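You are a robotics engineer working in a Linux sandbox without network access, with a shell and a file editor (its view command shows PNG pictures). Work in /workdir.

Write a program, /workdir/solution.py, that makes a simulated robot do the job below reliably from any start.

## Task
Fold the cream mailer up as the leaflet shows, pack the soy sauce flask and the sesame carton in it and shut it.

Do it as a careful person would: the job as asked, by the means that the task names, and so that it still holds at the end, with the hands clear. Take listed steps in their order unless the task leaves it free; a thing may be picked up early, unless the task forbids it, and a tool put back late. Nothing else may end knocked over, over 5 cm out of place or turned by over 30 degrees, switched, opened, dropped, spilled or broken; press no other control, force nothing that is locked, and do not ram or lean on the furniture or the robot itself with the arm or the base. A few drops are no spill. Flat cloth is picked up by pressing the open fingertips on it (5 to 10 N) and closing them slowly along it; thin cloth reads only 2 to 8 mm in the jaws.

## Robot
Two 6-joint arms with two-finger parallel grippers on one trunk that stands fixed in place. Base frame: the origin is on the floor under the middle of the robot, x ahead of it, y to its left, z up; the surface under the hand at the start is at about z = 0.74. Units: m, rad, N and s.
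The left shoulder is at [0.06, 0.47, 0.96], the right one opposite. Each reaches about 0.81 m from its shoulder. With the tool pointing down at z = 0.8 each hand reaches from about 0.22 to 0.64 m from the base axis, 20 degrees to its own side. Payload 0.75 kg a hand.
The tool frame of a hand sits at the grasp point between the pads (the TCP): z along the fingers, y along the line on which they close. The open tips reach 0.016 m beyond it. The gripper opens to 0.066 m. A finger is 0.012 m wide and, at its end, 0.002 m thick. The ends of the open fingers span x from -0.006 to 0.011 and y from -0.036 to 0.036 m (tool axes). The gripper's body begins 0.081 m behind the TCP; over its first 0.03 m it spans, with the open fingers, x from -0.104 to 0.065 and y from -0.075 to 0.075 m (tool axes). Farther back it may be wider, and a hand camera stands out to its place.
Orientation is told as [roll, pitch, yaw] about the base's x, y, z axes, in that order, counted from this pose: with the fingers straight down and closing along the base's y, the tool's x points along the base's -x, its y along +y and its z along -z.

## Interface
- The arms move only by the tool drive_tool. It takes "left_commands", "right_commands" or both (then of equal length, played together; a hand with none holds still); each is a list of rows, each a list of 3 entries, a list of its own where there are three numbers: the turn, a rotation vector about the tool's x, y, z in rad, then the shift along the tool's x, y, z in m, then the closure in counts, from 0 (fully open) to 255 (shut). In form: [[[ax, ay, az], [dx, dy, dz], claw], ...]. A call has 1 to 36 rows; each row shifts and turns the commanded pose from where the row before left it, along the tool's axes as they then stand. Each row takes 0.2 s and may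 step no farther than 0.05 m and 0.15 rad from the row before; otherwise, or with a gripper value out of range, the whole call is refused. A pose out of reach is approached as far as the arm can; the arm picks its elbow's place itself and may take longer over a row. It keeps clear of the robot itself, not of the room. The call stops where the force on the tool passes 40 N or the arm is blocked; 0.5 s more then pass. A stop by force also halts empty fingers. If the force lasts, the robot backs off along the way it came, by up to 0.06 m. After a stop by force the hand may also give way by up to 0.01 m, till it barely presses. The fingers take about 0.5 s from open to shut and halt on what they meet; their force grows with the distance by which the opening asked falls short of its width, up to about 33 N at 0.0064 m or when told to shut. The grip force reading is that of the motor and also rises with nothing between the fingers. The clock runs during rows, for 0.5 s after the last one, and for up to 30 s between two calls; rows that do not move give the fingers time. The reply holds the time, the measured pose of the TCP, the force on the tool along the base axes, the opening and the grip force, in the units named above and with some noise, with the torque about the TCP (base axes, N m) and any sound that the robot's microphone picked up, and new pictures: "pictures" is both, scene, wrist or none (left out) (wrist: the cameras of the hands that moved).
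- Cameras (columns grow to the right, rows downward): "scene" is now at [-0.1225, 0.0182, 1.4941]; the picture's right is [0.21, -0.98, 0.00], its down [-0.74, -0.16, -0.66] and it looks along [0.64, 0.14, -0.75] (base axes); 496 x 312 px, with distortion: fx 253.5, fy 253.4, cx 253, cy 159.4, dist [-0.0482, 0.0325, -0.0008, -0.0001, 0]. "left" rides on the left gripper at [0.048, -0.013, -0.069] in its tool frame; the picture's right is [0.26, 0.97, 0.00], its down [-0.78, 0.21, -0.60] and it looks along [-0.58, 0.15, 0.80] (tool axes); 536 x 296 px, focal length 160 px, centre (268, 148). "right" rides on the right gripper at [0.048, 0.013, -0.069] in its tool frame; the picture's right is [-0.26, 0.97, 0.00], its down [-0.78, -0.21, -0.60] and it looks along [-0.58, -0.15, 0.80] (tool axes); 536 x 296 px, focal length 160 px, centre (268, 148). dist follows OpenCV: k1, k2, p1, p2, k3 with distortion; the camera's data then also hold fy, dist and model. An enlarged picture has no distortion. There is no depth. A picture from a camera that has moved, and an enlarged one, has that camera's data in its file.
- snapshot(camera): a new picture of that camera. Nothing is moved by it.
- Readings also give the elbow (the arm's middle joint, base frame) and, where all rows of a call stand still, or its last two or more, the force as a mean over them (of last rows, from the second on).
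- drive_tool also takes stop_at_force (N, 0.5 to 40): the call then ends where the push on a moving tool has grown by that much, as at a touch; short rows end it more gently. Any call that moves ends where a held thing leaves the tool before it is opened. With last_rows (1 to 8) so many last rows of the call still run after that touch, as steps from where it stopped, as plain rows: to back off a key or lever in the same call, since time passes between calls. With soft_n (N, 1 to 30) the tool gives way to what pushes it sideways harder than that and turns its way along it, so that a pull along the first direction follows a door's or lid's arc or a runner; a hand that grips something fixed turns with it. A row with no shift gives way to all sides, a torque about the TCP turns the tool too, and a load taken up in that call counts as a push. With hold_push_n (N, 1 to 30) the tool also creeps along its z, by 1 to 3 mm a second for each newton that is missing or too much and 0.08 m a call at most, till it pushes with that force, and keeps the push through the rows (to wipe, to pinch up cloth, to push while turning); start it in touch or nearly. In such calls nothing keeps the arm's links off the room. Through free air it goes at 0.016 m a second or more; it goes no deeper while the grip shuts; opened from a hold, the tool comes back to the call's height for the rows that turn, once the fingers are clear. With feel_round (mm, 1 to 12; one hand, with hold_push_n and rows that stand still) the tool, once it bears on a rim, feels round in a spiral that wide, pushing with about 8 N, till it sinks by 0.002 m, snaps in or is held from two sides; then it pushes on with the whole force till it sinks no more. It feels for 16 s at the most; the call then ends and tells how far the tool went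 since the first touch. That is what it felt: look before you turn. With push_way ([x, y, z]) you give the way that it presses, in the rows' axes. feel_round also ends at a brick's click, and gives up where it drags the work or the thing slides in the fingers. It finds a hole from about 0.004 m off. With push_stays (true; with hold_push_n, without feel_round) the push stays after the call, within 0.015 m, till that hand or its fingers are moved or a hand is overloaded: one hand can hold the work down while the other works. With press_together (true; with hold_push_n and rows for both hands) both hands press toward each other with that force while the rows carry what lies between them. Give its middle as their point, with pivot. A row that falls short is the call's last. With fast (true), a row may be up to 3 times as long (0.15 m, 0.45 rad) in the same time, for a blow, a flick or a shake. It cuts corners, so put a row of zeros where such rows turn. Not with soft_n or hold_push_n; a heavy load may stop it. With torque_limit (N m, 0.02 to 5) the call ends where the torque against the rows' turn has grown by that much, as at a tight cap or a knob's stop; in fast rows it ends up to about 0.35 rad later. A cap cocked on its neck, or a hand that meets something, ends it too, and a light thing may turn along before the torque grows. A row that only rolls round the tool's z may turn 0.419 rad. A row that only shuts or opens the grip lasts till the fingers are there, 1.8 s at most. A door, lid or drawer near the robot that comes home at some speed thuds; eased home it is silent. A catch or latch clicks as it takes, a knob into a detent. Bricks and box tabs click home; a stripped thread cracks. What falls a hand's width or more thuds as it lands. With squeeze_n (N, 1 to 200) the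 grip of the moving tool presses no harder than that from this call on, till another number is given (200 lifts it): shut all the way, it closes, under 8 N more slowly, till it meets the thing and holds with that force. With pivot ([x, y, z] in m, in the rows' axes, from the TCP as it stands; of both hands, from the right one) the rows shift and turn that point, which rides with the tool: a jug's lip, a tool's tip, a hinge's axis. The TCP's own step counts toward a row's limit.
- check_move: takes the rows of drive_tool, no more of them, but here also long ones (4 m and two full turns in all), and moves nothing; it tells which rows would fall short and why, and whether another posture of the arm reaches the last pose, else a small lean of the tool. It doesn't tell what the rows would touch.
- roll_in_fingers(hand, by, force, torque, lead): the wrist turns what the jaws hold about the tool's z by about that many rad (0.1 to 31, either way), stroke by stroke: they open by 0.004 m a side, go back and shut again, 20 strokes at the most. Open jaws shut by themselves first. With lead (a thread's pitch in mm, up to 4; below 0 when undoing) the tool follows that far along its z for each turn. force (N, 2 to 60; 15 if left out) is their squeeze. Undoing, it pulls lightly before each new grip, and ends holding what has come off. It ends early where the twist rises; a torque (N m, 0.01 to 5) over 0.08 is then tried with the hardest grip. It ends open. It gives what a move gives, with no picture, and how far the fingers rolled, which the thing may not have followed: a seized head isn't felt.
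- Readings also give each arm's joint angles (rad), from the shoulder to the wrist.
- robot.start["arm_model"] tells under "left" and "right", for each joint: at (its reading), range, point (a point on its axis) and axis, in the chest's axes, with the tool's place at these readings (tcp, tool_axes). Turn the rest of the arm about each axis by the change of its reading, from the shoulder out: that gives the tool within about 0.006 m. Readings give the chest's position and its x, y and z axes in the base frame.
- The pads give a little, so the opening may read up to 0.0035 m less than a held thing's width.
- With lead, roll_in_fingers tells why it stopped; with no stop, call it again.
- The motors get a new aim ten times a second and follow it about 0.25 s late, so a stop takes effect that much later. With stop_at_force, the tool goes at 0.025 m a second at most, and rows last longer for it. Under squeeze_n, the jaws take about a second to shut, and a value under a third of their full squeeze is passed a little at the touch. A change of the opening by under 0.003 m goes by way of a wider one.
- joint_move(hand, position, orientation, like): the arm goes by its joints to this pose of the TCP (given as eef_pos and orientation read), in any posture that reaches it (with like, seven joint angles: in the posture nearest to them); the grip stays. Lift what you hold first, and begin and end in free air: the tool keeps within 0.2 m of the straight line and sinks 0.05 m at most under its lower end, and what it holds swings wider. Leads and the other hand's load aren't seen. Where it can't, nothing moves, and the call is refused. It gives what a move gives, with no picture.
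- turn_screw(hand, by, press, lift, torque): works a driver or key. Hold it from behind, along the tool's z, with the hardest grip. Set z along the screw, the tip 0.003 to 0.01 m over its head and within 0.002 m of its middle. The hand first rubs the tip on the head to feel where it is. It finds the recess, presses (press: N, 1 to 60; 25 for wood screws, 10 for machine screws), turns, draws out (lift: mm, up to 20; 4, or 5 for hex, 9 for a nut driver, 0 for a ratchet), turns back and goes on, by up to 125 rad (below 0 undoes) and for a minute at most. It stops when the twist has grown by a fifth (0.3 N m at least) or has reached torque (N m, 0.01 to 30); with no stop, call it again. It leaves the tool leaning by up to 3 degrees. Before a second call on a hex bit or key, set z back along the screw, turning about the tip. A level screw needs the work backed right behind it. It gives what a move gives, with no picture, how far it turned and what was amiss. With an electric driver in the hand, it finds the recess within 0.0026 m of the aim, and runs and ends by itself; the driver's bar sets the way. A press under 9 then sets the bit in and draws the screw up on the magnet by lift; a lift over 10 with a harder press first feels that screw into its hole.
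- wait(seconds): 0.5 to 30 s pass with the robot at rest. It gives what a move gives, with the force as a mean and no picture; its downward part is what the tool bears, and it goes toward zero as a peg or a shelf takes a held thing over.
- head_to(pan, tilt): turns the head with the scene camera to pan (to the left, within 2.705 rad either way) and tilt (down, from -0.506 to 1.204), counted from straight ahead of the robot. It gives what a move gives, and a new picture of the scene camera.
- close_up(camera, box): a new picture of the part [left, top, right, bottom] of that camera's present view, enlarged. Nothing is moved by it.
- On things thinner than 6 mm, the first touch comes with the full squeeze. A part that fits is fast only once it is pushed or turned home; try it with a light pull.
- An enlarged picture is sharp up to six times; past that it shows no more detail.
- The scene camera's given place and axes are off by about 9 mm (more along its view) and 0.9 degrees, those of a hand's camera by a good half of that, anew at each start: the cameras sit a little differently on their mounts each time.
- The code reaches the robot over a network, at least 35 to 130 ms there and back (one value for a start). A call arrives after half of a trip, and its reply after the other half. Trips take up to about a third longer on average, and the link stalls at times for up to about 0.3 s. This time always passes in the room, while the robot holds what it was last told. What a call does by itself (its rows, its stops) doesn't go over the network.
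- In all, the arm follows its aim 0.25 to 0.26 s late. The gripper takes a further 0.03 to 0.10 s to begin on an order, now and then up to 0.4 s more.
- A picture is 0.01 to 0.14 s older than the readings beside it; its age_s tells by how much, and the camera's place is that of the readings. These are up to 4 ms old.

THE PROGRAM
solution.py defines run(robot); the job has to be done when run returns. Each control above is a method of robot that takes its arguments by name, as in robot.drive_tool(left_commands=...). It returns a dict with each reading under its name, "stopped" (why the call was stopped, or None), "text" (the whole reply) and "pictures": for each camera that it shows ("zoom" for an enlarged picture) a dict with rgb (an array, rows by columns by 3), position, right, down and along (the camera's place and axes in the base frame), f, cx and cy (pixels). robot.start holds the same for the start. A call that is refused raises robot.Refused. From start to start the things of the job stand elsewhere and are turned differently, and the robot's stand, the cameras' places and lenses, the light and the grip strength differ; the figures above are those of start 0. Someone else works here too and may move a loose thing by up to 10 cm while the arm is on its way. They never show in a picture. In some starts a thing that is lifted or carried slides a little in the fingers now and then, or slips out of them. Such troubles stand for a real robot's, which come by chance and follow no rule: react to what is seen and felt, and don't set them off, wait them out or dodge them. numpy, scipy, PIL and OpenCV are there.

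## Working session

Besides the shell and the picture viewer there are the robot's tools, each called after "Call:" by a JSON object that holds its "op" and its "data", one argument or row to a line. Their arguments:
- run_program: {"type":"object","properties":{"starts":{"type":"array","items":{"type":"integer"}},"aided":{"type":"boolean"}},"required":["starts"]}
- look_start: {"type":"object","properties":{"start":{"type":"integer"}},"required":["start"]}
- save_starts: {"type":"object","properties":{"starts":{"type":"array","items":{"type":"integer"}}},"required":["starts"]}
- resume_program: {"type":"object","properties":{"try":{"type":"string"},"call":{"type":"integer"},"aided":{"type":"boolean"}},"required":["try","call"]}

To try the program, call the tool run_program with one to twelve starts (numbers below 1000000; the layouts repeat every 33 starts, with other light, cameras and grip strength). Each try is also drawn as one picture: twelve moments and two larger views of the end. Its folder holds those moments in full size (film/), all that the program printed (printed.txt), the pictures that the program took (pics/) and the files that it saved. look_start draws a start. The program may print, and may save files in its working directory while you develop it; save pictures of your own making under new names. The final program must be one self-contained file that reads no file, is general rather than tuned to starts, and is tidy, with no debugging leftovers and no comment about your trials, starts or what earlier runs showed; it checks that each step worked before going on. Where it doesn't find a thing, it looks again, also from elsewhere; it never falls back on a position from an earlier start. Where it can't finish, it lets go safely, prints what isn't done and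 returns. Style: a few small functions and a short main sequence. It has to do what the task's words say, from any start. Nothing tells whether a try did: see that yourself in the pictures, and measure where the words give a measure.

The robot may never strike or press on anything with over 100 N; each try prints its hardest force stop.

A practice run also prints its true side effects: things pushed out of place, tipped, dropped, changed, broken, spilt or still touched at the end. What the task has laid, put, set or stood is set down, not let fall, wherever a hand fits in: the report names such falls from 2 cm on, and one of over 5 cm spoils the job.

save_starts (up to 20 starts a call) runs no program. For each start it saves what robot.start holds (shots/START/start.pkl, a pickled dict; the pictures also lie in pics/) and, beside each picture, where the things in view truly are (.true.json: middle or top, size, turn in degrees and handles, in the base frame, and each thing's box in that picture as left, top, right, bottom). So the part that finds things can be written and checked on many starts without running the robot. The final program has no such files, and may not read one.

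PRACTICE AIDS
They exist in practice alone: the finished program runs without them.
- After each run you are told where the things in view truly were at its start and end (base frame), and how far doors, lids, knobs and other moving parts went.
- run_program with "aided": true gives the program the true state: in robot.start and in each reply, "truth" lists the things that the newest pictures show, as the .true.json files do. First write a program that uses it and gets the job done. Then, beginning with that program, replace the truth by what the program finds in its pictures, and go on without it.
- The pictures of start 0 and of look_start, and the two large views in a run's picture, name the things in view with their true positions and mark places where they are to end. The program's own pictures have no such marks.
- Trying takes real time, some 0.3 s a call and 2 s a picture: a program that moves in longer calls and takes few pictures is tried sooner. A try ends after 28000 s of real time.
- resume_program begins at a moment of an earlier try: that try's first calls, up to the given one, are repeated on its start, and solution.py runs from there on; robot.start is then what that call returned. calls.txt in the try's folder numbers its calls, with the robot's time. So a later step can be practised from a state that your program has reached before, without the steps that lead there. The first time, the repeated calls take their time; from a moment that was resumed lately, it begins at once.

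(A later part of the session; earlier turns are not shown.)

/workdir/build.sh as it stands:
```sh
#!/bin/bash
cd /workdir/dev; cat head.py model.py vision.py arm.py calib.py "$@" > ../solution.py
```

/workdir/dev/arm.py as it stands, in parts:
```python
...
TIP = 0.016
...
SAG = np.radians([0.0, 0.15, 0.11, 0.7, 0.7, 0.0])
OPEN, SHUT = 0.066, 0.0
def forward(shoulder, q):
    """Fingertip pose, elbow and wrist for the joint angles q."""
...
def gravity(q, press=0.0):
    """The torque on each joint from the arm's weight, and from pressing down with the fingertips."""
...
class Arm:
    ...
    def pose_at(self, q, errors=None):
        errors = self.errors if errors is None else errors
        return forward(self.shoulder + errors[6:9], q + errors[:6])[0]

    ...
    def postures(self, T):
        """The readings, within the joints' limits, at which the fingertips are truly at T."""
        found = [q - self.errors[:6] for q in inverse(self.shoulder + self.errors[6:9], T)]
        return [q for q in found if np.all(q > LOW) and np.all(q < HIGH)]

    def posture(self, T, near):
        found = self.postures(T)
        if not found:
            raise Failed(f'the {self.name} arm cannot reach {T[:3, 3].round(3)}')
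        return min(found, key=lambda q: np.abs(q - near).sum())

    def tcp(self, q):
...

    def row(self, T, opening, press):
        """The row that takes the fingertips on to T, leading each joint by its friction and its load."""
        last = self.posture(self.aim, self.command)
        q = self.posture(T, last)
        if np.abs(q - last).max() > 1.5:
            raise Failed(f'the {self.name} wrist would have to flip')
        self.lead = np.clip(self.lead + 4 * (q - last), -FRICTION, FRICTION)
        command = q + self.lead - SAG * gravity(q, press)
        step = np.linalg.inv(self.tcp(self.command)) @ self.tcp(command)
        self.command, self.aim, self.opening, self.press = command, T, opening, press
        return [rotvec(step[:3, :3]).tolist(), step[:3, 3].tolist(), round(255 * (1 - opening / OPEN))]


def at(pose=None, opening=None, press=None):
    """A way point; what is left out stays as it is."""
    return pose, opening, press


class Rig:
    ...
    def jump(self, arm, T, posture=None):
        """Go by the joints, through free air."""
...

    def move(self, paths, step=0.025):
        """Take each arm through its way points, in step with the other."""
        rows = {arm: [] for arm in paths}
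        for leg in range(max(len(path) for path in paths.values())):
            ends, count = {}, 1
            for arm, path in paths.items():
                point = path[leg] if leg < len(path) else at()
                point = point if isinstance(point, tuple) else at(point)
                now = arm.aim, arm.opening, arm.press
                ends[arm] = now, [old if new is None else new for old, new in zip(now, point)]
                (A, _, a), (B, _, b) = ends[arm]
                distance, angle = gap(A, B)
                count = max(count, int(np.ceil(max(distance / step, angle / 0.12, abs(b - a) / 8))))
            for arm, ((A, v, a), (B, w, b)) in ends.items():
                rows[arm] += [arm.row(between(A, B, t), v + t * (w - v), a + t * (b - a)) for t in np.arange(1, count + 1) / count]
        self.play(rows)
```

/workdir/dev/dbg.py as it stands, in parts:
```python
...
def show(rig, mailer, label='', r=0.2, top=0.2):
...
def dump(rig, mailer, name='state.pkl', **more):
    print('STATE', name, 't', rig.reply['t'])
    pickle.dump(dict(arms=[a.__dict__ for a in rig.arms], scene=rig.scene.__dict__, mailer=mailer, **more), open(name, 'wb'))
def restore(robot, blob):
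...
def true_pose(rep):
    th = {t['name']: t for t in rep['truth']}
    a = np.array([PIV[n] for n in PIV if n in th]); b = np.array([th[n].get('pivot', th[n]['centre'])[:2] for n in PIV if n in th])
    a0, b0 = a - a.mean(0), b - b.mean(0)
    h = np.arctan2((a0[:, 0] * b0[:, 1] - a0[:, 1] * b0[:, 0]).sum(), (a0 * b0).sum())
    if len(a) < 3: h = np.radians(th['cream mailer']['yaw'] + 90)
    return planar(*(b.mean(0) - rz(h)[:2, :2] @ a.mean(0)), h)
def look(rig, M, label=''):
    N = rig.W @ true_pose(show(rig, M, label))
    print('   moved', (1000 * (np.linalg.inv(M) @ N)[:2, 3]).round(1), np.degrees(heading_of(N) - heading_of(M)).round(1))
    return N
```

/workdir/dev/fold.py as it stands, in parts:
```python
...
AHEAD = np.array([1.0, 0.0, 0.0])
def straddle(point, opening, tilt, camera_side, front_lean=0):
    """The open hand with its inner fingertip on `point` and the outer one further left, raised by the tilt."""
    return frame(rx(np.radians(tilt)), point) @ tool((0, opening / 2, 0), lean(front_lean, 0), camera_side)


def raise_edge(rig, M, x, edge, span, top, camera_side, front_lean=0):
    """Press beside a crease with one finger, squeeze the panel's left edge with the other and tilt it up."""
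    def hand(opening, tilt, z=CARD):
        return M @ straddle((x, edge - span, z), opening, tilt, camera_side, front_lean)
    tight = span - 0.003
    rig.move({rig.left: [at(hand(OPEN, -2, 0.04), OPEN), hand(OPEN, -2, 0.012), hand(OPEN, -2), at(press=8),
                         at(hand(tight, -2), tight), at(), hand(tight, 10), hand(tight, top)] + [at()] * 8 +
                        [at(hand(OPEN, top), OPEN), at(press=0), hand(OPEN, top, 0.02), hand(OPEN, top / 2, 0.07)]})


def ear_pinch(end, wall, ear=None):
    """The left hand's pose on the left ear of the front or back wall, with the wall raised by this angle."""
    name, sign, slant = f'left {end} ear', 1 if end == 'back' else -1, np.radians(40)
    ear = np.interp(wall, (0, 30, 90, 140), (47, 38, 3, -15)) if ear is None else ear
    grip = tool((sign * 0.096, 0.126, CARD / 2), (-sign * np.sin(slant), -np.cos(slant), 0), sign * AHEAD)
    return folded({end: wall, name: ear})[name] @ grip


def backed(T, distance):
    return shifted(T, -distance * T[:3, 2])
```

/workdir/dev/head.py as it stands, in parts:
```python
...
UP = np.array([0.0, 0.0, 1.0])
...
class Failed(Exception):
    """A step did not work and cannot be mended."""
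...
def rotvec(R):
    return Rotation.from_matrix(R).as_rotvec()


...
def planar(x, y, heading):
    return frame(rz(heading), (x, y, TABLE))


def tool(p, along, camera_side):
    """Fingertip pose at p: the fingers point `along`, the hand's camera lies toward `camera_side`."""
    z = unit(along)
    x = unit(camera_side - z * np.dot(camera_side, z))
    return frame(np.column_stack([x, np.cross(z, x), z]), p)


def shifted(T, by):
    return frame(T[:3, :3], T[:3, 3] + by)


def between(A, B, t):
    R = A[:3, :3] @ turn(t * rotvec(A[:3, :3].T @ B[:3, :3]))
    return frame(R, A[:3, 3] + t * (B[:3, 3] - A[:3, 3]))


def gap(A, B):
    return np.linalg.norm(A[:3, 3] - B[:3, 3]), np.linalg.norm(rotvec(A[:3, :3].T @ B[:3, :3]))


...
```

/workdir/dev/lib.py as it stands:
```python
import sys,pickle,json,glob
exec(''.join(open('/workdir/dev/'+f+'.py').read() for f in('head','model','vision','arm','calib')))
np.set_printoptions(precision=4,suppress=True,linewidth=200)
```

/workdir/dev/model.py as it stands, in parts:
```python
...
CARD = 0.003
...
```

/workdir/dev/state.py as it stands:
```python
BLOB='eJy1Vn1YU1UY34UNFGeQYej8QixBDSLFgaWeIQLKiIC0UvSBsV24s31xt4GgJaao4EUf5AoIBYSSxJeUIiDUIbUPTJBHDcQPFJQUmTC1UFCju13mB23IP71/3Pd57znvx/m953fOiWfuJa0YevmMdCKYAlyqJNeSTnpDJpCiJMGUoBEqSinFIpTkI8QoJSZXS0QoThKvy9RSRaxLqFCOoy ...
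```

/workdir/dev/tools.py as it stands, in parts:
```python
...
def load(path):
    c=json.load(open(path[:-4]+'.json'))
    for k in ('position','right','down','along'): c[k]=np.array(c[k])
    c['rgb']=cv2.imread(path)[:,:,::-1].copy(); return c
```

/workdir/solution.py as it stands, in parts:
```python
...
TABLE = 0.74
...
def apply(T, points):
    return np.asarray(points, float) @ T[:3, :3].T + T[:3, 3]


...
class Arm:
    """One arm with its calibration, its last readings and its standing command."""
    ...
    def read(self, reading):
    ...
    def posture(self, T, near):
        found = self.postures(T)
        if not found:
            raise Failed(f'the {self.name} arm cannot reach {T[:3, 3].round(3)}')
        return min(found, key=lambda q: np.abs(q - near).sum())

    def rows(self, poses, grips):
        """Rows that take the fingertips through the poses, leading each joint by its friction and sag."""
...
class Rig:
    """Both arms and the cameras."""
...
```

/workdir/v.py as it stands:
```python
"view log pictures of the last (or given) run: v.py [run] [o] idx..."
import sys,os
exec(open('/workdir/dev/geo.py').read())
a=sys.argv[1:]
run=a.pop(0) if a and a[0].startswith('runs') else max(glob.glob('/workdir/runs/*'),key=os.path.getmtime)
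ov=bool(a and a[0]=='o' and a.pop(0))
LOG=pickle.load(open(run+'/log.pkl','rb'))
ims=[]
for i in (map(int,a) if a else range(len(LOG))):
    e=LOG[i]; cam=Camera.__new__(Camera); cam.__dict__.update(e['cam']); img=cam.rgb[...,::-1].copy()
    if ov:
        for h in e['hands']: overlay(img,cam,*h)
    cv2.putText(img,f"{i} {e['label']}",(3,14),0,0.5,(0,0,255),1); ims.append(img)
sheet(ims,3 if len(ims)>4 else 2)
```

```bash
cd /workdir; cat > dev/e9.py <<'E'
def wall(rig, M, end, goal):
    L = rig.left
    sign = 1 if end == 'back' else -1
    raise_edge(rig, M, sign * 0.09, 0.1494, 0.058, 48, -AHEAD)
    M = look(rig, M, 'raised')
    P = M @ ear_pinch(end, 0)
    rig.move({L: [at(shifted(backed(P, 0.05), (0, 0, 0.05)), 0.04), backed(P, 0.04), P]}); show(rig, M, 'around')
    rig.move({L: [at(opening=SHUT), at(), at(), at()]}); show(rig, M, 'pinched'); print(L.width)
    rig.move({L: [M @ ear_pinch(end, a) for a in range(5, 61, 5)]}); show(rig, M, '60')
    rig.move({L: [between(M, goal, t) @ ear_pinch(end, 60 + 30 * t) for t in np.linspace(0.1, 1, 10)]}); M = goal; show(rig, M, '90')
    rig.move({L: [M @ ear_pinch(end, a) for a in range(95, 141, 5)]}); show(rig, M, '140')
    rig.robot.wait(seconds=7)
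    rig.move({L: [M @ ear_pinch(end, a) for a in range(135, 89, -5)]}); show(rig, M, '90')
    rig.move({L: [at(opening=0.04), at(), backed(L.aim, 0.05), shifted(backed(L.aim, 0.05), (0, 0.03, 0.05))]})
    return look(rig, M, 'released')
def run(robot):
    rig, M, d = restore(robot, BLOB)
    rig.W = M @ np.linalg.inv(true_pose(show(rig, M, 'start')))
    L, R = rig.left, rig.right
    rig.jump(L, M @ straddle((0.09, 0.09, 0.10), OPEN, 0, -AHEAD))
    goal = planar(0.44, 0.18, np.radians(-15))
    M = wall(rig, M, 'back', goal)
    dump(rig, M, 'back.pkl', W=rig.W)
    rig.move({L: [M @ straddle((-0.06, 0.2, 0.10), OPEN, 0, AHEAD * 0 + (0, 1, 0)), M @ straddle((-0.09, 0.09, 0.09), OPEN, 0, -AHEAD)]})
    M = wall(rig, M, 'front', planar(0.39, 0.2, 0))
    dump(rig, M, W=rig.W)
E
./build.sh fold.py dbg.py state.py e9.py
```

```text
(no output)
```

Call:
{"op": "resume_program", "data": {
  "try": "runs/006_start1",
  "call": 35,
  "aided": true
}}

```text
start 1: the program crashed; ended at 62 s after 4 calls; force stops 0; side effects: none; picture: runs/015_start1/film.png
truly, at the start (base frame, m): cream mailer middle [0.362, 0.128, 0.741], turned -91.0 degrees; soy sauce flask middle [0.405, -0.341, 0.759], turned 124.0 degrees; cream mailer inside top [0.366, 0.128, 0.743], turned -91.0 degrees; sesame carton middle [0.357, -0.268, 0.758], turned 117.0 degrees; cream mailer front wall middle [0.269, 0.129, 0.741], turned to 0.0 degrees (shut 90.0, open 0.0); cream mailer right outer wall middle [0.36, -0.004, 0.741], turned to -0.0 degrees (shut 90.0, open 0.0); cream mailer back wall middle [0.454, 0.127, 0.741], turned to -0.0 degrees (shut 90.0, open 0.0); cream mailer right front ear middle [0.269, 0.008, 0.741], turned to -0.0 degrees (shut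 90.0, open 0.0); cream mailer right wall top middle [0.36, -0.041, 0.741], turned to 0.0 degrees (shut 90.0, open 0.0); cream mailer right back ear middle [0.452, 0.006, 0.741], turned to 0.0 degrees (shut 90.0, open 0.0); cream mailer left outer wall middle [0.363, 0.26, 0.741], turned to -0.0 degrees (shut 90.0, open 0.0); cream mailer left front ear middle [0.272, 0.25, 0.741], turned to -0.0 degrees (shut 90.0, open 0.0); yellow board middle [0.384, -0.304, 0.744], turned 121.0 degrees; cream mailer left back ear middle [0.454, 0.249, 0.741], turned to 0.0 degrees (shut 90.0, open 0.0); cream mailer right inner wall middle [0.36, -0.077, 0.741], turned to 0.0 degrees (shut 90.0, open 0.0); cream mailer left wall top middle [0.363, 0.297, 0.741], turned to 0.0 degrees (shut 90.0, open 0.0)
truly, at the end (base frame, m): cream mailer middle [0.364, 0.127, 0.742], turned -90.0 degrees; soy sauce flask middle [0.405, -0.341, 0.759], turned 124.0 degrees; cream mailer inside top [0.368, 0.127, 0.743], turned -90.0 degrees; sesame carton middle [0.357, -0.268, 0.758], turned 117.0 degrees; cream mailer left back ear middle [0.456, 0.246, 0.749], turned to 16.6 degrees (shut 90.0, open 0.0); cream mailer left outer wall middle [0.365, 0.259, 0.742], turned to 0.0 degrees (shut 90.0, open 0.0); cream mailer left lid wing middle [0.549, 0.237, 0.742], turned to 0.2 degrees (shut 90.0, open 0.0); cream mailer left wall top middle [0.366, 0.296, 0.742], turned to -0.0 degrees (shut 90.0, open 0.0); cream mailer back wall middle [0.457, 0.126, 0.741], turned to -0.0 degrees (shut 90.0, open 0.0); cream mailer left inner wall middle [0.366, 0.332, 0.742], turned to -0.0 degrees (shut 90.0, open 0.0); cream mailer lid middle [0.548, 0.126, 0.742], turned to 0.1 degrees (shut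 90.0, open 0.0); cream mailer left front ear middle [0.274, 0.249, 0.742], turned to 0.0 degrees (shut 90.0, open 0.0); cream mailer front wall middle [0.272, 0.128, 0.742], turned to -0.0 degrees (shut 90.0, open 0.0); cream mailer tuck flap middle [0.635, 0.125, 0.742], turned to -0.0 degrees (shut 90.0, open 0.0); cream mailer right back ear middle [0.454, 0.005, 0.742], turned to 0.0 degrees (shut 90.0, open 0.0); cream mailer right lid wing middle [0.547, 0.014, 0.742], turned to 0.0 degrees (shut 90.0, open 0.0)
truly, parts that move: cream mailer front wall turns from 90 (shut) to 0 (open) degrees: 0 at the start, 0 to 0 on the way, -0 at the end; cream mailer right outer wall turns from 90 (shut) to 0 (open) degrees: -0 at the start, -0 to -0 on the way, 0 at the end; cream mailer back wall turns from 90 (shut) to 0 (open) degrees: -0 at the start, -0 to -0 on the way, -0 at the end; cream mailer right front ear turns from 90 (shut) to 0 (open) degrees: -0 at the start, -0 to -0 on the way, -0 at the end; cream mailer right wall top turns from 90 (shut) to 0 (open) degrees: 0 at the start, 0 to 0 on the way, 0 at the end; cream mailer right back ear turns from 90 (shut) to 0 (open) degrees: 0 at the start, 0 to 0 on the way, 0 at the end; cream mailer left outer wall turns from 90 (shut) to 0 (open) degrees: -0 at the start, -0 to -0 on the way, 0 at the end; cream mailer left front ear turns from 90 (shut) to 0 (open) degrees: -0 at the start, -0 to -0 on the way, 0 at the end
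0 start |  @[0.362, 0.128, 0.741] -1.0 0 | L [-71 326 260] R [ -76 -572  262]
1 raised |  @[0.364, 0.127, 0.742] 0.0 0 Lbe=17 | L [ 90 123  83] R [ -78 -573  261]
   moved [ 2.3 -1. ] 0.5
Traceback (most recent call last):
  File "solution.py", line 646, in run
    M = wall(rig, M, 'back', goal)
  File "solution.py", line 631, in wall
    rig.move({L: [at(shifted(backed(P, 0.05), (0, 0, 0.05)), 0.04), backed(P, 0.04), P]}); show(rig, M, 'around')
    ~~~~~~~~^^^^^^^^^^^^^^^^^^^^^^^^^^^^^^^^^^^^^^^^^^^^^^^^^^^^^^^^^^^^^^^^^^^^^^^^^^^^^
  File "solution.py", line 418, in move
    rows[arm] += [arm.row(between(A, B, t), v + t * (w - v), a + t * (b - a)) for t in np.arange(1, count + 1) / count]
                  ~~~~~~~^^^^^^^^^^^^^^^^^^^^^^^^^^^^^^^^^^^^^^^^^^^^^^^^^^^^
  File "solution.py", line 357, in row
    q = self.posture(T, last)
  File "solution.py", line 347, in posture
    raise Failed(f'the {self.name} arm cannot reach {T[:3, 3].round(3)}')
<run_path>.Failed: the left arm cannot reach [0.475 0.254 0.83 ]
```

```bash
cd /workdir; cat > dev/dry.py <<'E'
"offline dry run of solution.py: kinematics only.  python3 dev/dry.py"
import sys,pickle,json,glob,itertools
import numpy as np
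src=open('/workdir/solution.py').read()
exec(src)
TRACE=[]; CLOCK=[0.0]; TAG=['']
_row=Arm.row
def row(self,T,o,p):
    r=_row(self,T,o,p)
    if np.linalg.norm(r[0])>0.15 or np.linalg.norm(r[1])>0.05: print('!! long row',TAG[0],self.name,np.linalg.norm(r[0]),np.linalg.norm(r[1]))
    q=self.posture(T,self.command)
    if TRACE and TRACE[-1][0]==self.name and np.abs(q-TRACE[-1][3]).max()>0.45: print('!! fast joint',TAG[0],self.name,np.degrees(q).round())
    TRACE.append((self.name,T,o,q,TAG[0])); return r
Arm.row=row
def play(self,rows,**kw):
    n=max(len(r) for r in rows.values()); CLOCK[0]+=0.2*n+0.6*np.ceil(n/36)
    for a in rows: a.q=a.posture(a.aim,a.command); a.width=max(a.opening,0.003)
Rig.play=play
def jump(self,arm,T,posture=None):
    arm.q=arm.posture(T,arm.q) if posture is None else posture; arm.command=arm.q; arm.aim=T; CLOCK[0]+=2.5
Rig.jump=jump
class Fake:
    start={'t':0,'text':''}
    def wait(self,seconds): CLOCK[0]+=seconds
def show(rig,M,label='',**k):
    TAG[0]=label; print('  %.0fs'%CLOCK[0],label,*[np.degrees(a.q).round().astype(int) for a in rig.arms]); return None
def look(rig,M,label=''): show(rig,M,label); return M
def true_pose(rep): return np.eye(4)
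def dump(*a,**k): pass
run(Fake())
print('time',CLOCK[0])
corners=np.array(list(itertools.product((-0.028,0.028),(-0.075,0.075),(-0.097,-0.125)))+list(itertools.product((-0.104,),(-0.024,0.024),(-0.1,-0.15)))+list(itertools.product((0.065,),(-0.03,0.03),(-0.083,-0.115)))+list(itertools.product((-0.035,0.035),(-0.035,0.035),(-0.24,))))
seen=set()
for n,T,o,q,tag in TRACE:
    P=apply(T,corners)
    if P[:,2].min()<TABLE+0.006 and (tag,n,'t') not in seen: seen.add((tag,n,'t')); print('!! table',tag,n,P[:,2].min()-TABLE)
    if ((P[:,0]<0.19)&(P[:,2]<0.845)).any() and (tag,n,'p') not in seen: seen.add((tag,n,'p')); print('!! platform',tag,n)
E
python3 - <<'E'
import pickle
st=pickle.load(open('/workdir/shots/1/start.pkl','rb'))
for j in st['arm_model']['left']['joints'] if 'joints' in st['arm_model']['left'] else [st['arm_model']['left']]: print(j)
E
python3 dev/dry.py 2>&1 | tail -3
```

```text
{'at': [0.92555, 0.37437, 0.0, 1.20358, -0.00017, 1.57987, 0.92066], 'range': [[-3.05433, 3.05433], [-1.81514, 1.22173], [0.0, 0.0], [0.03491, 3.10669], [-3.05433, 3.05433], [-1.8326, 2.19911], [-3.05433, 3.05433]], 'point': [[0.06, 0.47, -0.048], [0.06, 0.47, 0.0], [0.06, 0.47, 0.0], [0.1593, 0.3381, 0.2575], [0.2796, 0.1783, 0.256], [0.3397, 0.0984, 0.2553], [0.3387, 0.0997, 0.1506]], 'axis': [[0.0, 0.0, -1.0], [0.799, 0.6013, 0.0], [0.0, 0.0, 0.0], [0.799, 0.6013, 0.0], [-0.6013, 0.799, 0.007], [0.799, 0.6013, 0.0002], [0.0095, -0.013, 0.9999]], 'slides': [False, False, False, False, False, False, False], 'tcp': [0.3379, 0.101, 0.0556], 'tool_axes': [[-1.0, 0.0041, 0.0088], [0.0042, 0.9999, 0.0129], [-0.0087, 0.0129, -0.9999]]}
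  File "<string>", line 357, in row
  File "<string>", line 347, in posture
Failed: the left arm cannot reach [0.474 0.254 0.83 ]
```

```bash
cd /workdir; python3 - <<'E'
s=open('dev/fold.py').read()
a=s.index("def raise_edge"); b=s.index("def ear_pinch")
s=s[:a]+'''def raise_edge(rig, M, x, edge, span, top, camera_side, front_lean=0, goal=None):
    """Press beside a crease with one finger, squeeze the panel's left edge with the other and tilt it up."""
    def hand(opening, tilt, z=CARD, M=M):
        return M @ straddle((x, edge - span, z), opening, tilt, camera_side, front_lean)
    tight, goal = span - 0.004, M if goal is None else goal
    rig.move({rig.left: [at(hand(OPEN, -2, 0.04), OPEN), hand(OPEN, -2, 0.012), hand(OPEN, -2), at(press=8),
                         at(hand(tight, -2), tight), at(), hand(tight, 10), hand(tight, top / 2)]})
    show(rig, M, 'half')
    rig.move({rig.left: [hand(tight, top / 2, M=between(M, goal, t)) for t in np.linspace(0.2, 1, 5)] + [hand(tight, top, M=goal)] + [at()] * 5})
    show(rig, M, 'top')
    rig.move({rig.left: [at(hand(OPEN, top, M=goal), OPEN), at(press=0), hand(OPEN, top, 0.02, goal), hand(OPEN, top / 2, 0.07, goal)]})
    return goal


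'''+s[b:]
open('dev/fold.py','w').write(s)
s=open('dev/e9.py').read()
s=s.replace("raise_edge(rig, M, sign * 0.09, 0.1494, 0.058, 48, -AHEAD)","M = raise_edge(rig, M, sign * 0.09, 0.1494, 0.058, 48, -AHEAD, goal=planar(0.335, 0.14, np.radians(15)) if end == 'back' else None)")
open('dev/e9.py','w').write(s)
E
./build.sh fold.py dbg.py state.py e9.py; python3 dev/dry.py 2>&1 | tail -32
```

```text
  0s start [ -3 -24 123  -1  80  -2] [  5 -27 123   3  81  11]
  6s half [-39  45  81  19  69 -48] [  5 -27 123   3  81  11]
  9s top [-44  52  78  22  92 -66] [  5 -27 123   3  81  11]
  11s raised [-38  28  99  14  72 -59] [  5 -27 123   3  81  11]
  18s around [  -6   46   98  -47   77 -156] [  5 -27 123   3  81  11]
  19s pinched [  -6   46   98  -47   77 -156] [  5 -27 123   3  81  11]
0.003
  22s 60 [ -7  24 136 -85  43 -68] [  5 -27 123   3  81  11]
  25s 90 [ -2  49  81 -53  70 -52] [  5 -27 123   3  81  11]
  27s 140 [  0  41 106 -79  54  24] [  5 -27 123   3  81  11]
  37s 90 [ -2  49  81 -53  70 -52] [  5 -27 123   3  81  11]
  39s released [  6  41  78 -48  82 -56] [  5 -27 123   3  81  11]
Traceback (most recent call last):
  File "/workdir/dev/dry.py", line 30, in <module>
    run(Fake())
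    ~~~^^^^^^^^
  File "<string>", line 652, in run
  File "<string>", line 418, in move
  File "/workdir/dev/dry.py", line 9, in row
    r=_row(self,T,o,p)
  File "<string>", line 359, in row
Failed: the left wrist would have to flip
```

```bash
cd /workdir; python3 - <<'E'
s=open('dev/arm.py').read()
a=s.index("    def move(self, paths")
s=s[:a]+'''    def move(self, paths, step=0.025):
        """Take each arm through its way points, in step with the other."""
        rows = {arm: [] for arm in paths}
        for leg in range(max(len(path) for path in paths.values())):
            lines, count = {}, 1
            for arm, path in paths.items():
                point = path[leg] if leg < len(path) else at()
                lines[arm] = arm.line(*point) if isinstance(point, tuple) else arm.line(point)
                samples = [lines[arm](t) for t in np.linspace(0, 1, 7)]
                for (A, _, a), (B, _, b) in zip(samples, samples[1:]):
                    count = max(count, int(np.ceil(6 * np.max(np.r_[gap(A, B), abs(b - a)] / (step, 0.125, 8.1)))))
            for arm, line in lines.items():
                rows[arm] += [arm.row(*line(t)) for t in np.arange(1, count + 1) / count]
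        self.play(rows)
'''
s=s.replace('''    def row(self, T, opening, press):''','''    def line(self, pose=None, opening=None, press=None):
        """The way from the present aim to a new one, as a function of 0..1. Wide turns follow the joints."""
        A, v, a = self.aim, self.opening, self.press
        B, w, b = (old if new is None else new for old, new in zip((A, v, a), (pose, opening, press)))
        first = self.posture(A, self.command)
        last = self.posture(B, first)

        def point(t):
            T = between(A, B, t)
            if gap(A, B)[1] > 0.6:
                T[:3, :3] = self.pose_at(first + t * (last - first))[:3, :3]
            return T, v + t * (w - v), a + t * (b - a)
        return point

    def row(self, T, opening, press):''')
s=s.replace('''    def posture(self, T, near):
        found = self.postures(T)
        if not found:
            raise Failed(f'the {self.name} arm cannot reach {T[:3, 3].round(3)}')
        return min(found, key=lambda q: np.abs(q - near).sum())
''','''    def posture(self, T, near=None):
        found = [q for q in self.postures(T) if q[4] > 0]
        if not found:
            raise Failed(f'the {self.name} arm cannot reach {T[:3, 3].round(3)}')
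        return found[0]
''')
open('dev/arm.py','w').write(s)
s=open('dev/e9.py').read()
s=s.replace("M @ straddle((-0.06, 0.2, 0.10), OPEN, 0, AHEAD * 0 + (0, 1, 0)), ","M @ straddle((-0.06, 0.18, 0.10), OPEN, 0, -AHEAD), ")
open('dev/e9.py','w').write(s)
E
./build.sh fold.py dbg.py state.py e9.py; python3 dev/dry.py 2>&1 | tail -22
```

```text
  9s top [-44  52  78  22  92 -66] [  5 -27 123   3  81  11]
  11s raised [-38  28  99  14  72 -59] [  5 -27 123   3  81  11]
  18s around [  -6   46   98  -47   77 -156] [  5 -27 123   3  81  11]
  19s pinched [  -6   46   98  -47   77 -156] [  5 -27 123   3  81  11]
0.003
  22s 60 [ -7  24 136 -85  43 -68] [  5 -27 123   3  81  11]
  24s 90 [ -2  49  81 -53  70 -52] [  5 -27 123   3  81  11]
  27s 140 [  0  41 106 -79  54  24] [  5 -27 123   3  81  11]
  37s 90 [ -2  49  81 -53  70 -52] [  5 -27 123   3  81  11]
  39s released [  6  41  78 -48  82 -56] [  5 -27 123   3  81  11]
  47s half [-39  29 116  28  48 -45] [  5 -27 123   3  81  11]
  50s top [-49  40 106  40  70 -60] [  5 -27 123   3  81  11]
  52s raised [-38  18 115  25  57 -38] [  5 -27 123   3  81  11]
  58s around [   0   31  149 -127   55  125] [  5 -27 123   3  81  11]
  59s pinched [   0   31  149 -127   55  125] [  5 -27 123   3  81  11]
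0.003
  62s 60 [  1  31 118 -58  56   4] [  5 -27 123   3  81  11]
  64s 90 [  6  26 137 -69  53 -21] [  5 -27 123   3  81  11]
  67s 140 [  3  38 116 -50  70 -88] [  5 -27 123   3  81  11]
  77s 90 [  6  26 137 -69  53 -21] [  5 -27 123   3  81  11]
  79s released [ 19  11 133 -50  68 -35] [  5 -27 123   3  81  11]
time 78.89999999999999
```

Call:
{"op": "resume_program", "data": {
  "try": "runs/006_start1",
  "call": 35,
  "aided": true
}}

```text
start 1: the program crashed; ended at 108 s after 35 calls; force stops 0; side effects: none; picture: runs/016_start1/film.png
truly, at the start (base frame, m): cream mailer middle [0.362, 0.128, 0.741], turned -91.0 degrees; soy sauce flask middle [0.405, -0.341, 0.759], turned 124.0 degrees; cream mailer inside top [0.366, 0.128, 0.743], turned -91.0 degrees; sesame carton middle [0.357, -0.268, 0.758], turned 117.0 degrees; cream mailer front wall middle [0.269, 0.129, 0.741], turned to 0.0 degrees (shut 90.0, open 0.0); cream mailer right outer wall middle [0.36, -0.004, 0.741], turned to -0.0 degrees (shut 90.0, open 0.0); cream mailer back wall middle [0.454, 0.127, 0.741], turned to -0.0 degrees (shut 90.0, open 0.0); cream mailer right front ear middle [0.269, 0.008, 0.741], turned to -0.0 degrees (shut 90.0, open 0.0); cream mailer right wall top middle [0.36, -0.041, 0.741], turned to 0.0 degrees (shut 90.0, open 0.0); cream mailer right back ear middle [0.452, 0.006, 0.741], turned to 0.0 degrees (shut 90.0, open 0.0); cream mailer left outer wall middle [0.363, 0.26, 0.741], turned to -0.0 degrees (shut 90.0, open 0.0); cream mailer left front ear middle [0.272, 0.25, 0.741], turned to -0.0 degrees (shut 90.0, open 0.0); yellow board middle [0.384, -0.304, 0.744], turned 121.0 degrees; cream mailer left back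 ear middle [0.454, 0.249, 0.741], turned to 0.0 degrees (shut 90.0, open 0.0); cream mailer right inner wall middle [0.36, -0.077, 0.741], turned to 0.0 degrees (shut 90.0, open 0.0); cream mailer left wall top middle [0.363, 0.297, 0.741], turned to 0.0 degrees (shut 90.0, open 0.0)
truly, at the end (base frame, m): cream mailer middle [0.333, 0.14, 0.742], turned -78.0 degrees; soy sauce flask middle [0.405, -0.341, 0.759], turned 124.0 degrees; cream mailer inside top [0.337, 0.141, 0.743], turned -78.0 degrees; sesame carton middle [0.357, -0.268, 0.758], turned 117.0 degrees; cream mailer left front ear middle [0.218, 0.239, 0.742], turned to 0.0 degrees (shut 90.0, open 0.0); cream mailer left wall top middle [0.297, 0.305, 0.742], turned to -0.0 degrees (shut 90.0, open 0.0); cream mailer left inner wall middle [0.289, 0.34, 0.742], turned to -0.0 degrees (shut 90.0, open 0.0); cream mailer left outer wall middle [0.305, 0.269, 0.742], turned to 0.0 degrees (shut 90.0, open 0.0); cream mailer front wall middle [0.243, 0.12, 0.742], turned to -0.0 degrees (shut 90.0, open 0.0); cream mailer left back ear middle [0.396, 0.278, 0.745], turned to 6.8 degrees (shut 90.0, open 0.0); cream mailer back wall middle [0.424, 0.16, 0.741], turned to -0.0 degrees (shut 90.0, open 0.0); cream mailer left lid wing middle [0.489, 0.289, 0.742], turned to 0.2 degrees (shut 90.0, open 0.0); cream mailer right front ear middle [0.27, 0.002, 0.742], turned to 0.0 degrees (shut 90.0, open 0.0); yellow board middle [0.384, -0.304, 0.744], turned 121.0 degrees; cream mailer right outer wall middle [0.361, 0.011, 0.742], turned to 0.0 degrees (shut 90.0, open 0.0); cream mailer lid middle [0.512, 0.179, 0.742], turned to 0.0 degrees (shut 90.0, open 0.0)
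truly, parts that move: cream mailer front wall turns from 90 (shut) to 0 (open) degrees: 0 at the start, 0 to 0 on the way, -0 at the end; cream mailer right outer wall turns from 90 (shut) to 0 (open) degrees: -0 at the start, -0 to -0 on the way, 0 at the end; cream mailer back wall turns from 90 (shut) to 0 (open) degrees: -0 at the start, -0 to -0 on the way, -0 at the end; cream mailer right front ear turns from 90 (shut) to 0 (open) degrees: -0 at the start, -0 to -0 on the way, 0 at the end; cream mailer right wall top turns from 90 (shut) to 0 (open) degrees: 0 at the start, 0 to 0 on the way, 0 at the end; cream mailer right back ear turns from 90 (shut) to 0 (open) degrees: 0 at the start, 0 to 0 on the way, 0 at the end; cream mailer left outer wall turns from 90 (shut) to 0 (open) degrees: -0 at the start, -0 to 0.1 on the way, 0 at the end; cream mailer left front ear turns from 90 (shut) to 0 (open) degrees: -0 at the start, -0 to -0 on the way, 0 at the end
 143  24] R [ -78 -573  261]
3 raised |  @[0.333, 0.141, 0.742] 12.0 0 Lbe=6 | L [ 89 123  83] R [-188 -560  261]
   moved [ 6.3 -5. ] -1.7
4 around |  @[0.333, 0.14, 0.742] 12.0 0 | L [ 95 118  24] R [-178 -560  260]
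5 pinched |  @[0.333, 0.14, 0.742] 12.0 0 Lbe=7 | L [ 95 117  23] R [-178 -560  260]
0.0002
6 60 |  @[0.333, 0.14, 0.742] 12.0 0 Lbe=7 | L [ 67 124  39] R [-179 -560  260]
7 90 |  @[0.333, 0.14, 0.742] 12.0 0 Lbe=7 | L [ 58 125  39] R [  25 -645  260]
8 140 |  @[0.333, 0.14, 0.742] 12.0 0 Lbe=7 | L [ 34 124  31] R [  25 -645  260]
9 90 |  @[0.333, 0.14, 0.742] 12.0 0 Lbe=7 | L [ 58 128  40] R [  25 -645  260]
10 released |  @[0.333, 0.14, 0.742] 12.0 0 Lbe=7 | L [ 47 195 121] R [  25 -645  260]
   moved [-83.  -68.3] 28.8
STATE back.pkl t 92.5
11 half |  @[0.333, 0.14, 0.742] 12.0 0 Lbe=7 | L [-90 127  38] R [-183 -558  260] left hand out of reach, approached as far as the arm can: row 4 (row 4: the arm would meet the robot's body; short by 0.014 m and 0.0 rad)
12 top |  @[0.333, 0.14, 0.742] 12.0 0 Lbe=7 | L [-89 128  47] R [-183 -558  260]
13 raised |  @[0.333, 0.14, 0.742] 12.0 0 Lbe=7 | L [-92 169 100] R [-183 -558  260]
   moved [-0.2 -0.1] -0.1
14 around |  @[0.333, 0.14, 0.742] 12.0 0 Lbe=7 | L [-94 173  98] R [-182 -558  260] left hand out of reach, approached as far as the arm can: row 1 (row 1: the arm would meet the robot's body; short by 0.001 m and 0.105 rad)
15 pinched |  @[0.333, 0.14, 0.742] 12.0 0 Lbe=7 | L [-95 173  98] R [-182 -558  260]
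0.0
Traceback (most recent call last):
  File "solution.py", line 665, in run
    M = wall(rig, M, 'front', planar(0.39, 0.2, 0))
  File "solution.py", line 649, in wall
    rig.move({L: [M @ ear_pinch(end, a) for a in range(5, 61, 5)]}); show(rig, M, '60')
    ~~~~~~~~^^^^^^^^^^^^^^^^^^^^^^^^^^^^^^^^^^^^^^^^^^^^^^^^^^^^^^^
  File "solution.py", line 425, in move
    lines[arm] = arm.line(*point) if isinstance(point, tuple) else arm.line(point)
                                                                   ~~~~~~~~^^^^^^^
  File "solution.py", line 359, in line
    last = self.posture(B, first)
  File "solution.py", line 347, in posture
    raise Failed(f'the {self.name} arm cannot reach {T[:3, 3].round(3)}')
<run_path>.Failed: the left arm cannot reach [0.237 0.234 0.777]
```

```bash
cd /workdir; head -4 runs/016_start1/printed.txt; python3 v.py 1 2 3 4; cat > /tmp/t.py <<'E'
exec(open('/workdir/dev/lib.py').read())
D=pickle.load(open('/workdir/runs/016_start1/data.pkl','rb'))
S=np.array([0.06,0.47,0.96])
rows=[]
for n,c,q,F,Tq,p,lead in D:
    if n!='left': continue
    T=forward(S,q)[0]; tcp=T[:3,3]-TIP*T[:3,2]
    J=np.zeros((6,6))
    for i in range(6):
        d=np.zeros(6); d[i]=1e-5; U=forward(S,q+d)[0]
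        J[:3,i]=(U[:3,3]-TIP*U[:3,2]-tcp)/1e-5; J[3:,i]=rotvec(U[:3,:3]@T[:3,:3].T)/1e-5
    tau=-J.T@np.r_[F,Tq]
    rows.append((c-q,tau,gravity(q)))
    print(p,np.degrees(c-q+SAG*gravity(q)).round(2),tau.round(2),F)
E
python3 /tmp/t.py | head -14
```

```text
0 start |  @[0.362, 0.128, 0.741] -1.0 0 | L [-71 326 260] R [ -76 -572  262]
1 half |  @[0.365, 0.126, 0.742] 0.0 0 Lbe=27 | L [ 92 118  15] R [ -78 -573  261]
2 top |  @[0.334, 0.141, 0.742] 11.0 0 Lbe=6 | L [ 27 143  24] R [ -78 -573  261]
3 raised |  @[0.333, 0.141, 0.742] 12.0 0 Lbe=6 | L [ 89 123  83] R [-188 -560  261]
0.0 [-0.14  0.87 -0.41 -0.   -0.14 -0.32] [ 0.02  0.13 -1.8  -0.04 -1.41 -0.02] [-5.5  3.1  2.1]
8.0 [-0.44  1.51 -0.34 -0.11 -0.06 -0.67] [-0.7   3.27 -0.75 -0.16 -1.95 -0.06] [-6.   5.5 10.4]
8.0 [-0.14  1.27  0.11 -0.43 -0.49 -0.12] [-0.47  3.66  0.14 -0.46 -1.78 -0.01] [-2.5  3.1 10.9]
0.0 [ 0.22 -0.98  0.46 -0.48 -0.44  0.21] [ 0.39  0.07  1.88 -0.19  1.17 -0.05] [ 4.9 -4.  -1.6]
0.0 [-0.3   0.63  0.4  -0.2  -0.7  -0.12] [-0.08  1.12  0.72  0.36 -0.26 -0.  ] [ 1.6 -0.3  2.5]
0.0 [-0.22  0.55  0.45 -0.23 -0.52 -0.02] [-0.47  0.73  0.61  0.24 -0.06  0.03] [1.7 0.5 1.4]
0.0 [ 0.07 -0.72  0.47 -0.81 -0.39  0.75] [-0.33 -1.07  0.68  0.09  0.69 -0.07] [ 3.4 -0.4 -5. ]
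0.0 [ 0.17  0.89 -0.49  0.26  0.24  0.17] [ 0.84 -0.16 -1.4  -0.28 -0.94  0.04] [-5.5 -0.1  1.5]
0.0 [ 0.18 -0.65  0.05 -0.16 -0.09  0.09] [-0.82 -1.72  0.81  0.13  1.25 -0.06] [ 5.5  0.2 -6.2]
0.0 [-0.34  0.73 -0.24  0.32 -0.18 -0.42] [ 0.74  0.14 -1.52 -0.29 -1.16  0.05] [-6.6  0.4  2.5]
0.0 [-0.09 -0.69 -0.67  0.2   0.27 -0.42] [-0.14 -1.79 -0.54 -0.34  0.68 -0.  ] [ 1.1 -0.2 -4.3]
0.0 [-0.29  0.75 -0.63 -0.14  0.21 -0.39] [ 0.13 -0.12 -1.19 -0.05 -0.55 -0.08] [-2.1  2.8  0.5]
8.0 [ -6.29  19.94 -22.06   8.95  27.45 -12.78] [-0.12  0.57  0.45  0.03 -0.05  0.04] [ 0.5 -0.2  2.4]
8.0 [ -3.85  23.88 -24.67   2.53  26.4   -3.92] [-0.2  -0.47 -1.45  0.07 -0.54  0.02] [-1.6  3.5 -0.1]
```

View /tmp/a.png

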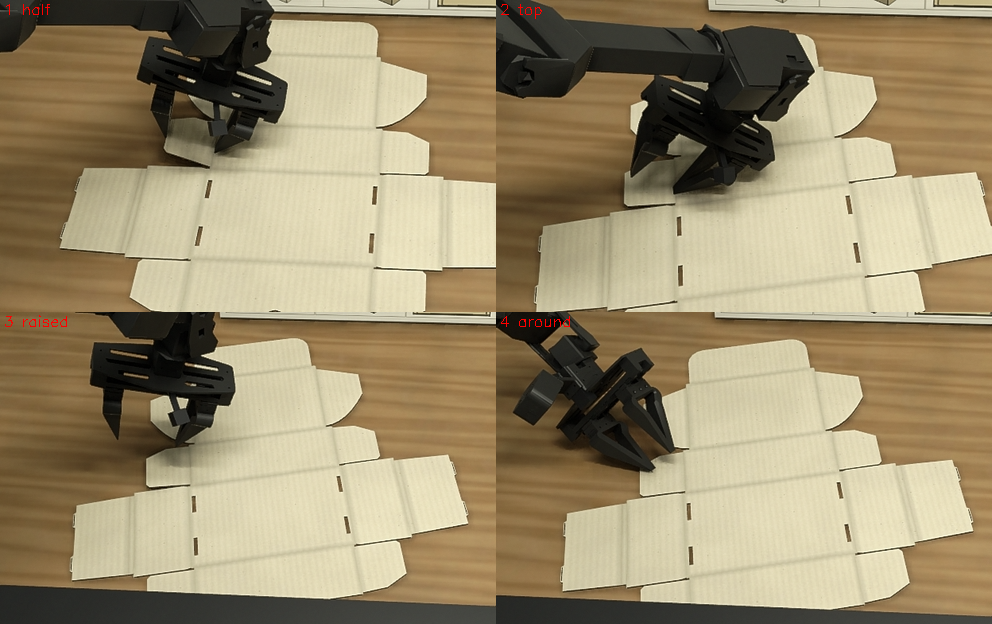

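```bash
cd /workdir; python3 - <<'E'
s=open('dev/fold.py').read()
a=s.index("def raise_edge"); b=s.index("def ear_pinch")
s=s[:a]+'''def raise_edge(rig, M, x, edge, span, top, camera_side, front_lean=0, goal=None):
    """Press beside a crease with one finger, squeeze the panel's left edge with the other and tilt it up."""
    def hand(opening, tilt, z=CARD, M=M):
        return at(M @ straddle((x, edge - span, z), opening, tilt, camera_side, front_lean), opening)
    tight, goal = span - 0.005, M if goal is None else goal
    rig.move({rig.left: [hand(OPEN, -3, 0.04), hand(OPEN, -3, 0.012), hand(OPEN, -3), at(press=12),
                         hand(tight, -3), at(), hand(tight, 32), at(), hand(OPEN, 32), hand(OPEN, 0)]})
    show(rig, M, 'first')
    rig.move({rig.left: [hand(tight - 0.001, 0), at(), hand(tight - 0.001, top / 2), at(press=6)] +
                        [hand(tight - 0.001, top / 2, M=between(M, goal, t)) for t in np.linspace(0.2, 1, 5)] +
                        [at(press=12), hand(tight - 0.001, top, M=goal)] + [at()] * 5})
    show(rig, M, 'top')
    rig.move({rig.left: [hand(OPEN, top, M=goal), at(press=0), hand(OPEN, top, 0.02, goal), hand(OPEN, top / 2, 0.07, goal)]})
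    return goal


'''+s[b:]
open('dev/fold.py','w').write(s)
s=open('dev/e9.py').read()
s=s.replace("0.058, 48,","0.058, 42,").replace("print(L.width)","print(L.width); assert L.width > 0.0015")
open('dev/e9.py','w').write(s)
E
./build.sh fold.py dbg.py state.py e9.py; python3 dev/dry.py 2>&1 | grep -E '!!|time|Fail'
```

```text
time 85.3
```

Call:
{"op": "resume_program", "data": {
  "try": "runs/006_start1",
  "call": 35,
  "aided": true
}}

```text
start 1: the program crashed; ended at 75 s after 12 calls; force stops 0; side effects: none; picture: runs/017_start1/film.png
truly, at the start (base frame, m): cream mailer middle [0.362, 0.128, 0.741], turned -91.0 degrees; soy sauce flask middle [0.405, -0.341, 0.759], turned 124.0 degrees; cream mailer inside top [0.366, 0.128, 0.743], turned -91.0 degrees; sesame carton middle [0.357, -0.268, 0.758], turned 117.0 degrees; cream mailer front wall middle [0.269, 0.129, 0.741], turned to 0.0 degrees (shut 90.0, open 0.0); cream mailer right outer wall middle [0.36, -0.004, 0.741], turned to -0.0 degrees (shut 90.0, open 0.0); cream mailer back wall middle [0.454, 0.127, 0.741], turned to -0.0 degrees (shut 90.0, open 0.0); cream mailer right front ear middle [0.269, 0.008, 0.741], turned to -0.0 degrees (shut 90.0, open 0.0); cream mailer right wall top middle [0.36, -0.041, 0.741], turned to 0.0 degrees (shut 90.0, open 0.0); cream mailer right back ear middle [0.452, 0.006, 0.741], turned to 0.0 degrees (shut 90.0, open 0.0); cream mailer left outer wall middle [0.363, 0.26, 0.741], turned to -0.0 degrees (shut 90.0, open 0.0); cream mailer left front ear middle [0.272, 0.25, 0.741], turned to -0.0 degrees (shut 90.0, open 0.0); yellow board middle [0.384, -0.304, 0.744], turned 121.0 degrees; cream mailer left back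 ear middle [0.454, 0.249, 0.741], turned to 0.0 degrees (shut 90.0, open 0.0); cream mailer right inner wall middle [0.36, -0.077, 0.741], turned to 0.0 degrees (shut 90.0, open 0.0); cream mailer left wall top middle [0.363, 0.297, 0.741], turned to 0.0 degrees (shut 90.0, open 0.0)
truly, at the end (base frame, m): cream mailer middle [0.332, 0.135, 0.742], turned -75.0 degrees; soy sauce flask middle [0.405, -0.341, 0.759], turned 124.0 degrees; cream mailer inside top [0.336, 0.136, 0.743], turned -75.0 degrees; sesame carton middle [0.357, -0.268, 0.758], turned 117.0 degrees; cream mailer left back ear middle [0.39, 0.275, 0.745], turned to 7.8 degrees (shut 90.0, open 0.0); cream mailer left lid wing middle [0.482, 0.29, 0.742], turned to 0.4 degrees (shut 90.0, open 0.0); cream mailer left outer wall middle [0.299, 0.263, 0.742], turned to 0.1 degrees (shut 90.0, open 0.0); cream mailer left wall top middle [0.29, 0.299, 0.742], turned to -0.0 degrees (shut 90.0, open 0.0); cream mailer back wall middle [0.422, 0.159, 0.742], turned to -0.0 degrees (shut 90.0, open 0.0); cream mailer left inner wall middle [0.281, 0.334, 0.742], turned to 0.0 degrees (shut 90.0, open 0.0); cream mailer lid middle [0.51, 0.182, 0.742], turned to 0.0 degrees (shut 90.0, open 0.0); cream mailer left front ear middle [0.214, 0.23, 0.742], turned to 0.1 degrees (shut 90.0, open 0.0); cream mailer tuck flap middle [0.594, 0.204, 0.742], turned to -0.0 degrees (shut 90.0, open 0.0); cream mailer front wall middle [0.243, 0.112, 0.742], turned to 0.0 degrees (shut 90.0, open 0.0); cream mailer right back ear middle [0.451, 0.041, 0.742], turned to 0.0 degrees (shut 90.0, open 0.0); cream mailer right lid wing middle [0.538, 0.073, 0.742], turned to 0.0 degrees (shut 90.0, open 0.0)
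truly, parts that move: cream mailer front wall turns from 90 (shut) to 0 (open) degrees: 0 at the start, 0 to 0 on the way, 0 at the end; cream mailer right outer wall turns from 90 (shut) to 0 (open) degrees: -0 at the start, -0 to -0 on the way, -0 at the end; cream mailer back wall turns from 90 (shut) to 0 (open) degrees: -0 at the start, -0 to -0 on the way, -0 at the end; cream mailer right front ear turns from 90 (shut) to 0 (open) degrees: -0 at the start, -0 to -0 on the way, -0 at the end; cream mailer right wall top turns from 90 (shut) to 0 (open) degrees: 0 at the start, 0 to 0 on the way, 0 at the end; cream mailer right back ear turns from 90 (shut) to 0 (open) degrees: 0 at the start, 0 to 0 on the way, 0 at the end; cream mailer left outer wall turns from 90 (shut) to 0 (open) degrees: -0 at the start, -0 to 0.1 on the way, 0.1 at the end; cream mailer left front ear turns from 90 (shut) to 0 (open) degrees: -0 at the start, -0 to 0.1 on the way, 0.1 at the end
0 start |  @[0.362, 0.128, 0.741] -1.0 0 | L [-71 326 260] R [ -76 -572  262]
1 first |  @[0.365, 0.126, 0.742] -1.0 0 Lbe=8 | L [ 92 127   4] R [ -78 -573  261]
2 top |  @[0.332, 0.138, 0.742] 14.0 0 Lbe=6 | L [ 26 145  21] R [ -78 -573  261]
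3 raised |  @[0.333, 0.137, 0.742] 14.0 0 Lbe=7 | L [ 90 122  80] R [-188 -560  260]
   moved [ 4.6 -9.3] 0.7
4 around |  @[0.332, 0.135, 0.742] 15.0 0 Lbe=1 | L [ 95 118  24] R [-200 -548  260]
5 pinched |  @[0.332, 0.135, 0.742] 15.0 0 Lbe=8 | L [ 94 118  23] R [-200 -548  260]
0.0002
Traceback (most recent call last):
  File "solution.py", line 664, in run
    M = wall(rig, M, 'back', goal)
  File "solution.py", line 650, in wall
    rig.move({L: [at(opening=SHUT), at(), at(), at()]}); show(rig, M, 'pinched'); print(L.width); assert L.width > 0.0015
                                                                                                         ^^^^^^^^^^^^^^^^
AssertionError
```

```bash
cd /workdir; python3 - <<'E'
s=open('dev/fold.py').read()
a=s.index("def raise_edge"); b=s.index("def ear_pinch")
s=s[:a]+'''def raise_edge(rig, M, x, edge, span, top, camera_side, front_lean=0):
    """Press beside a crease with one finger, squeeze the panel's left edge with the other and tilt it up."""
    def hand(opening, tilt, z=CARD):
        slid = max(span - 0.004 - opening, 0)
        return at(M @ straddle((x, edge - span + 0.6 * slid, z), opening, tilt, camera_side, front_lean), opening)
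    rig.move({rig.left: [hand(OPEN, -3, 0.04), hand(OPEN, -3, 0.012), hand(OPEN, -3), at(press=14),
                         hand(span - 0.004, -3), at(), hand(span - 0.008, top / 2), hand(span - 0.012, top)] + [at()] * 3})
    show(rig, M, 'top'); print(rig.left.width)
    rig.move({rig.left: [hand(OPEN, top), at(press=0), hand(OPEN, top, 0.02), hand(OPEN, top / 2, 0.07)]})


def drag(rig, M, goal, point):
    """Slide the flat blank under the pressed fingertips."""
    def hand(M, z=CARD):
        return M @ tool((*point, z), -UP, -AHEAD)
    rig.move({rig.left: [at(hand(M, 0.04), OPEN), hand(M, 0.012), hand(M), at(press=10)] +
                        [hand(between(M, goal, t)) for t in np.linspace(0.2, 1, 5)] + [at(press=0), hand(goal, 0.05)]})


'''+s[b:]
open('dev/fold.py','w').write(s)
s=open('dev/e9.py').read()
s=s.replace("M = raise_edge(rig, M, sign * 0.09, 0.1494, 0.058, 42, -AHEAD, goal=planar(0.335, 0.14, np.radians(15)) if end == 'back' else None)","raise_edge(rig, M, sign * 0.09, 0.1494, 0.060, 45, -AHEAD)")
s=s.replace("    goal = planar(0.44","    goal = planar(0.335, 0.14, np.radians(15)); drag(rig, M, goal, (0.09, 0.05)); M = look(rig, goal, 'dragged')\n    goal = planar(0.44")
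open('dev/e9.py','w').write(s)
E
./build.sh fold.py dbg.py state.py e9.py; python3 dev/dry.py 2>&1 | grep -E '!!|time|Fail'
```

```text
time 79.89999999999999
```

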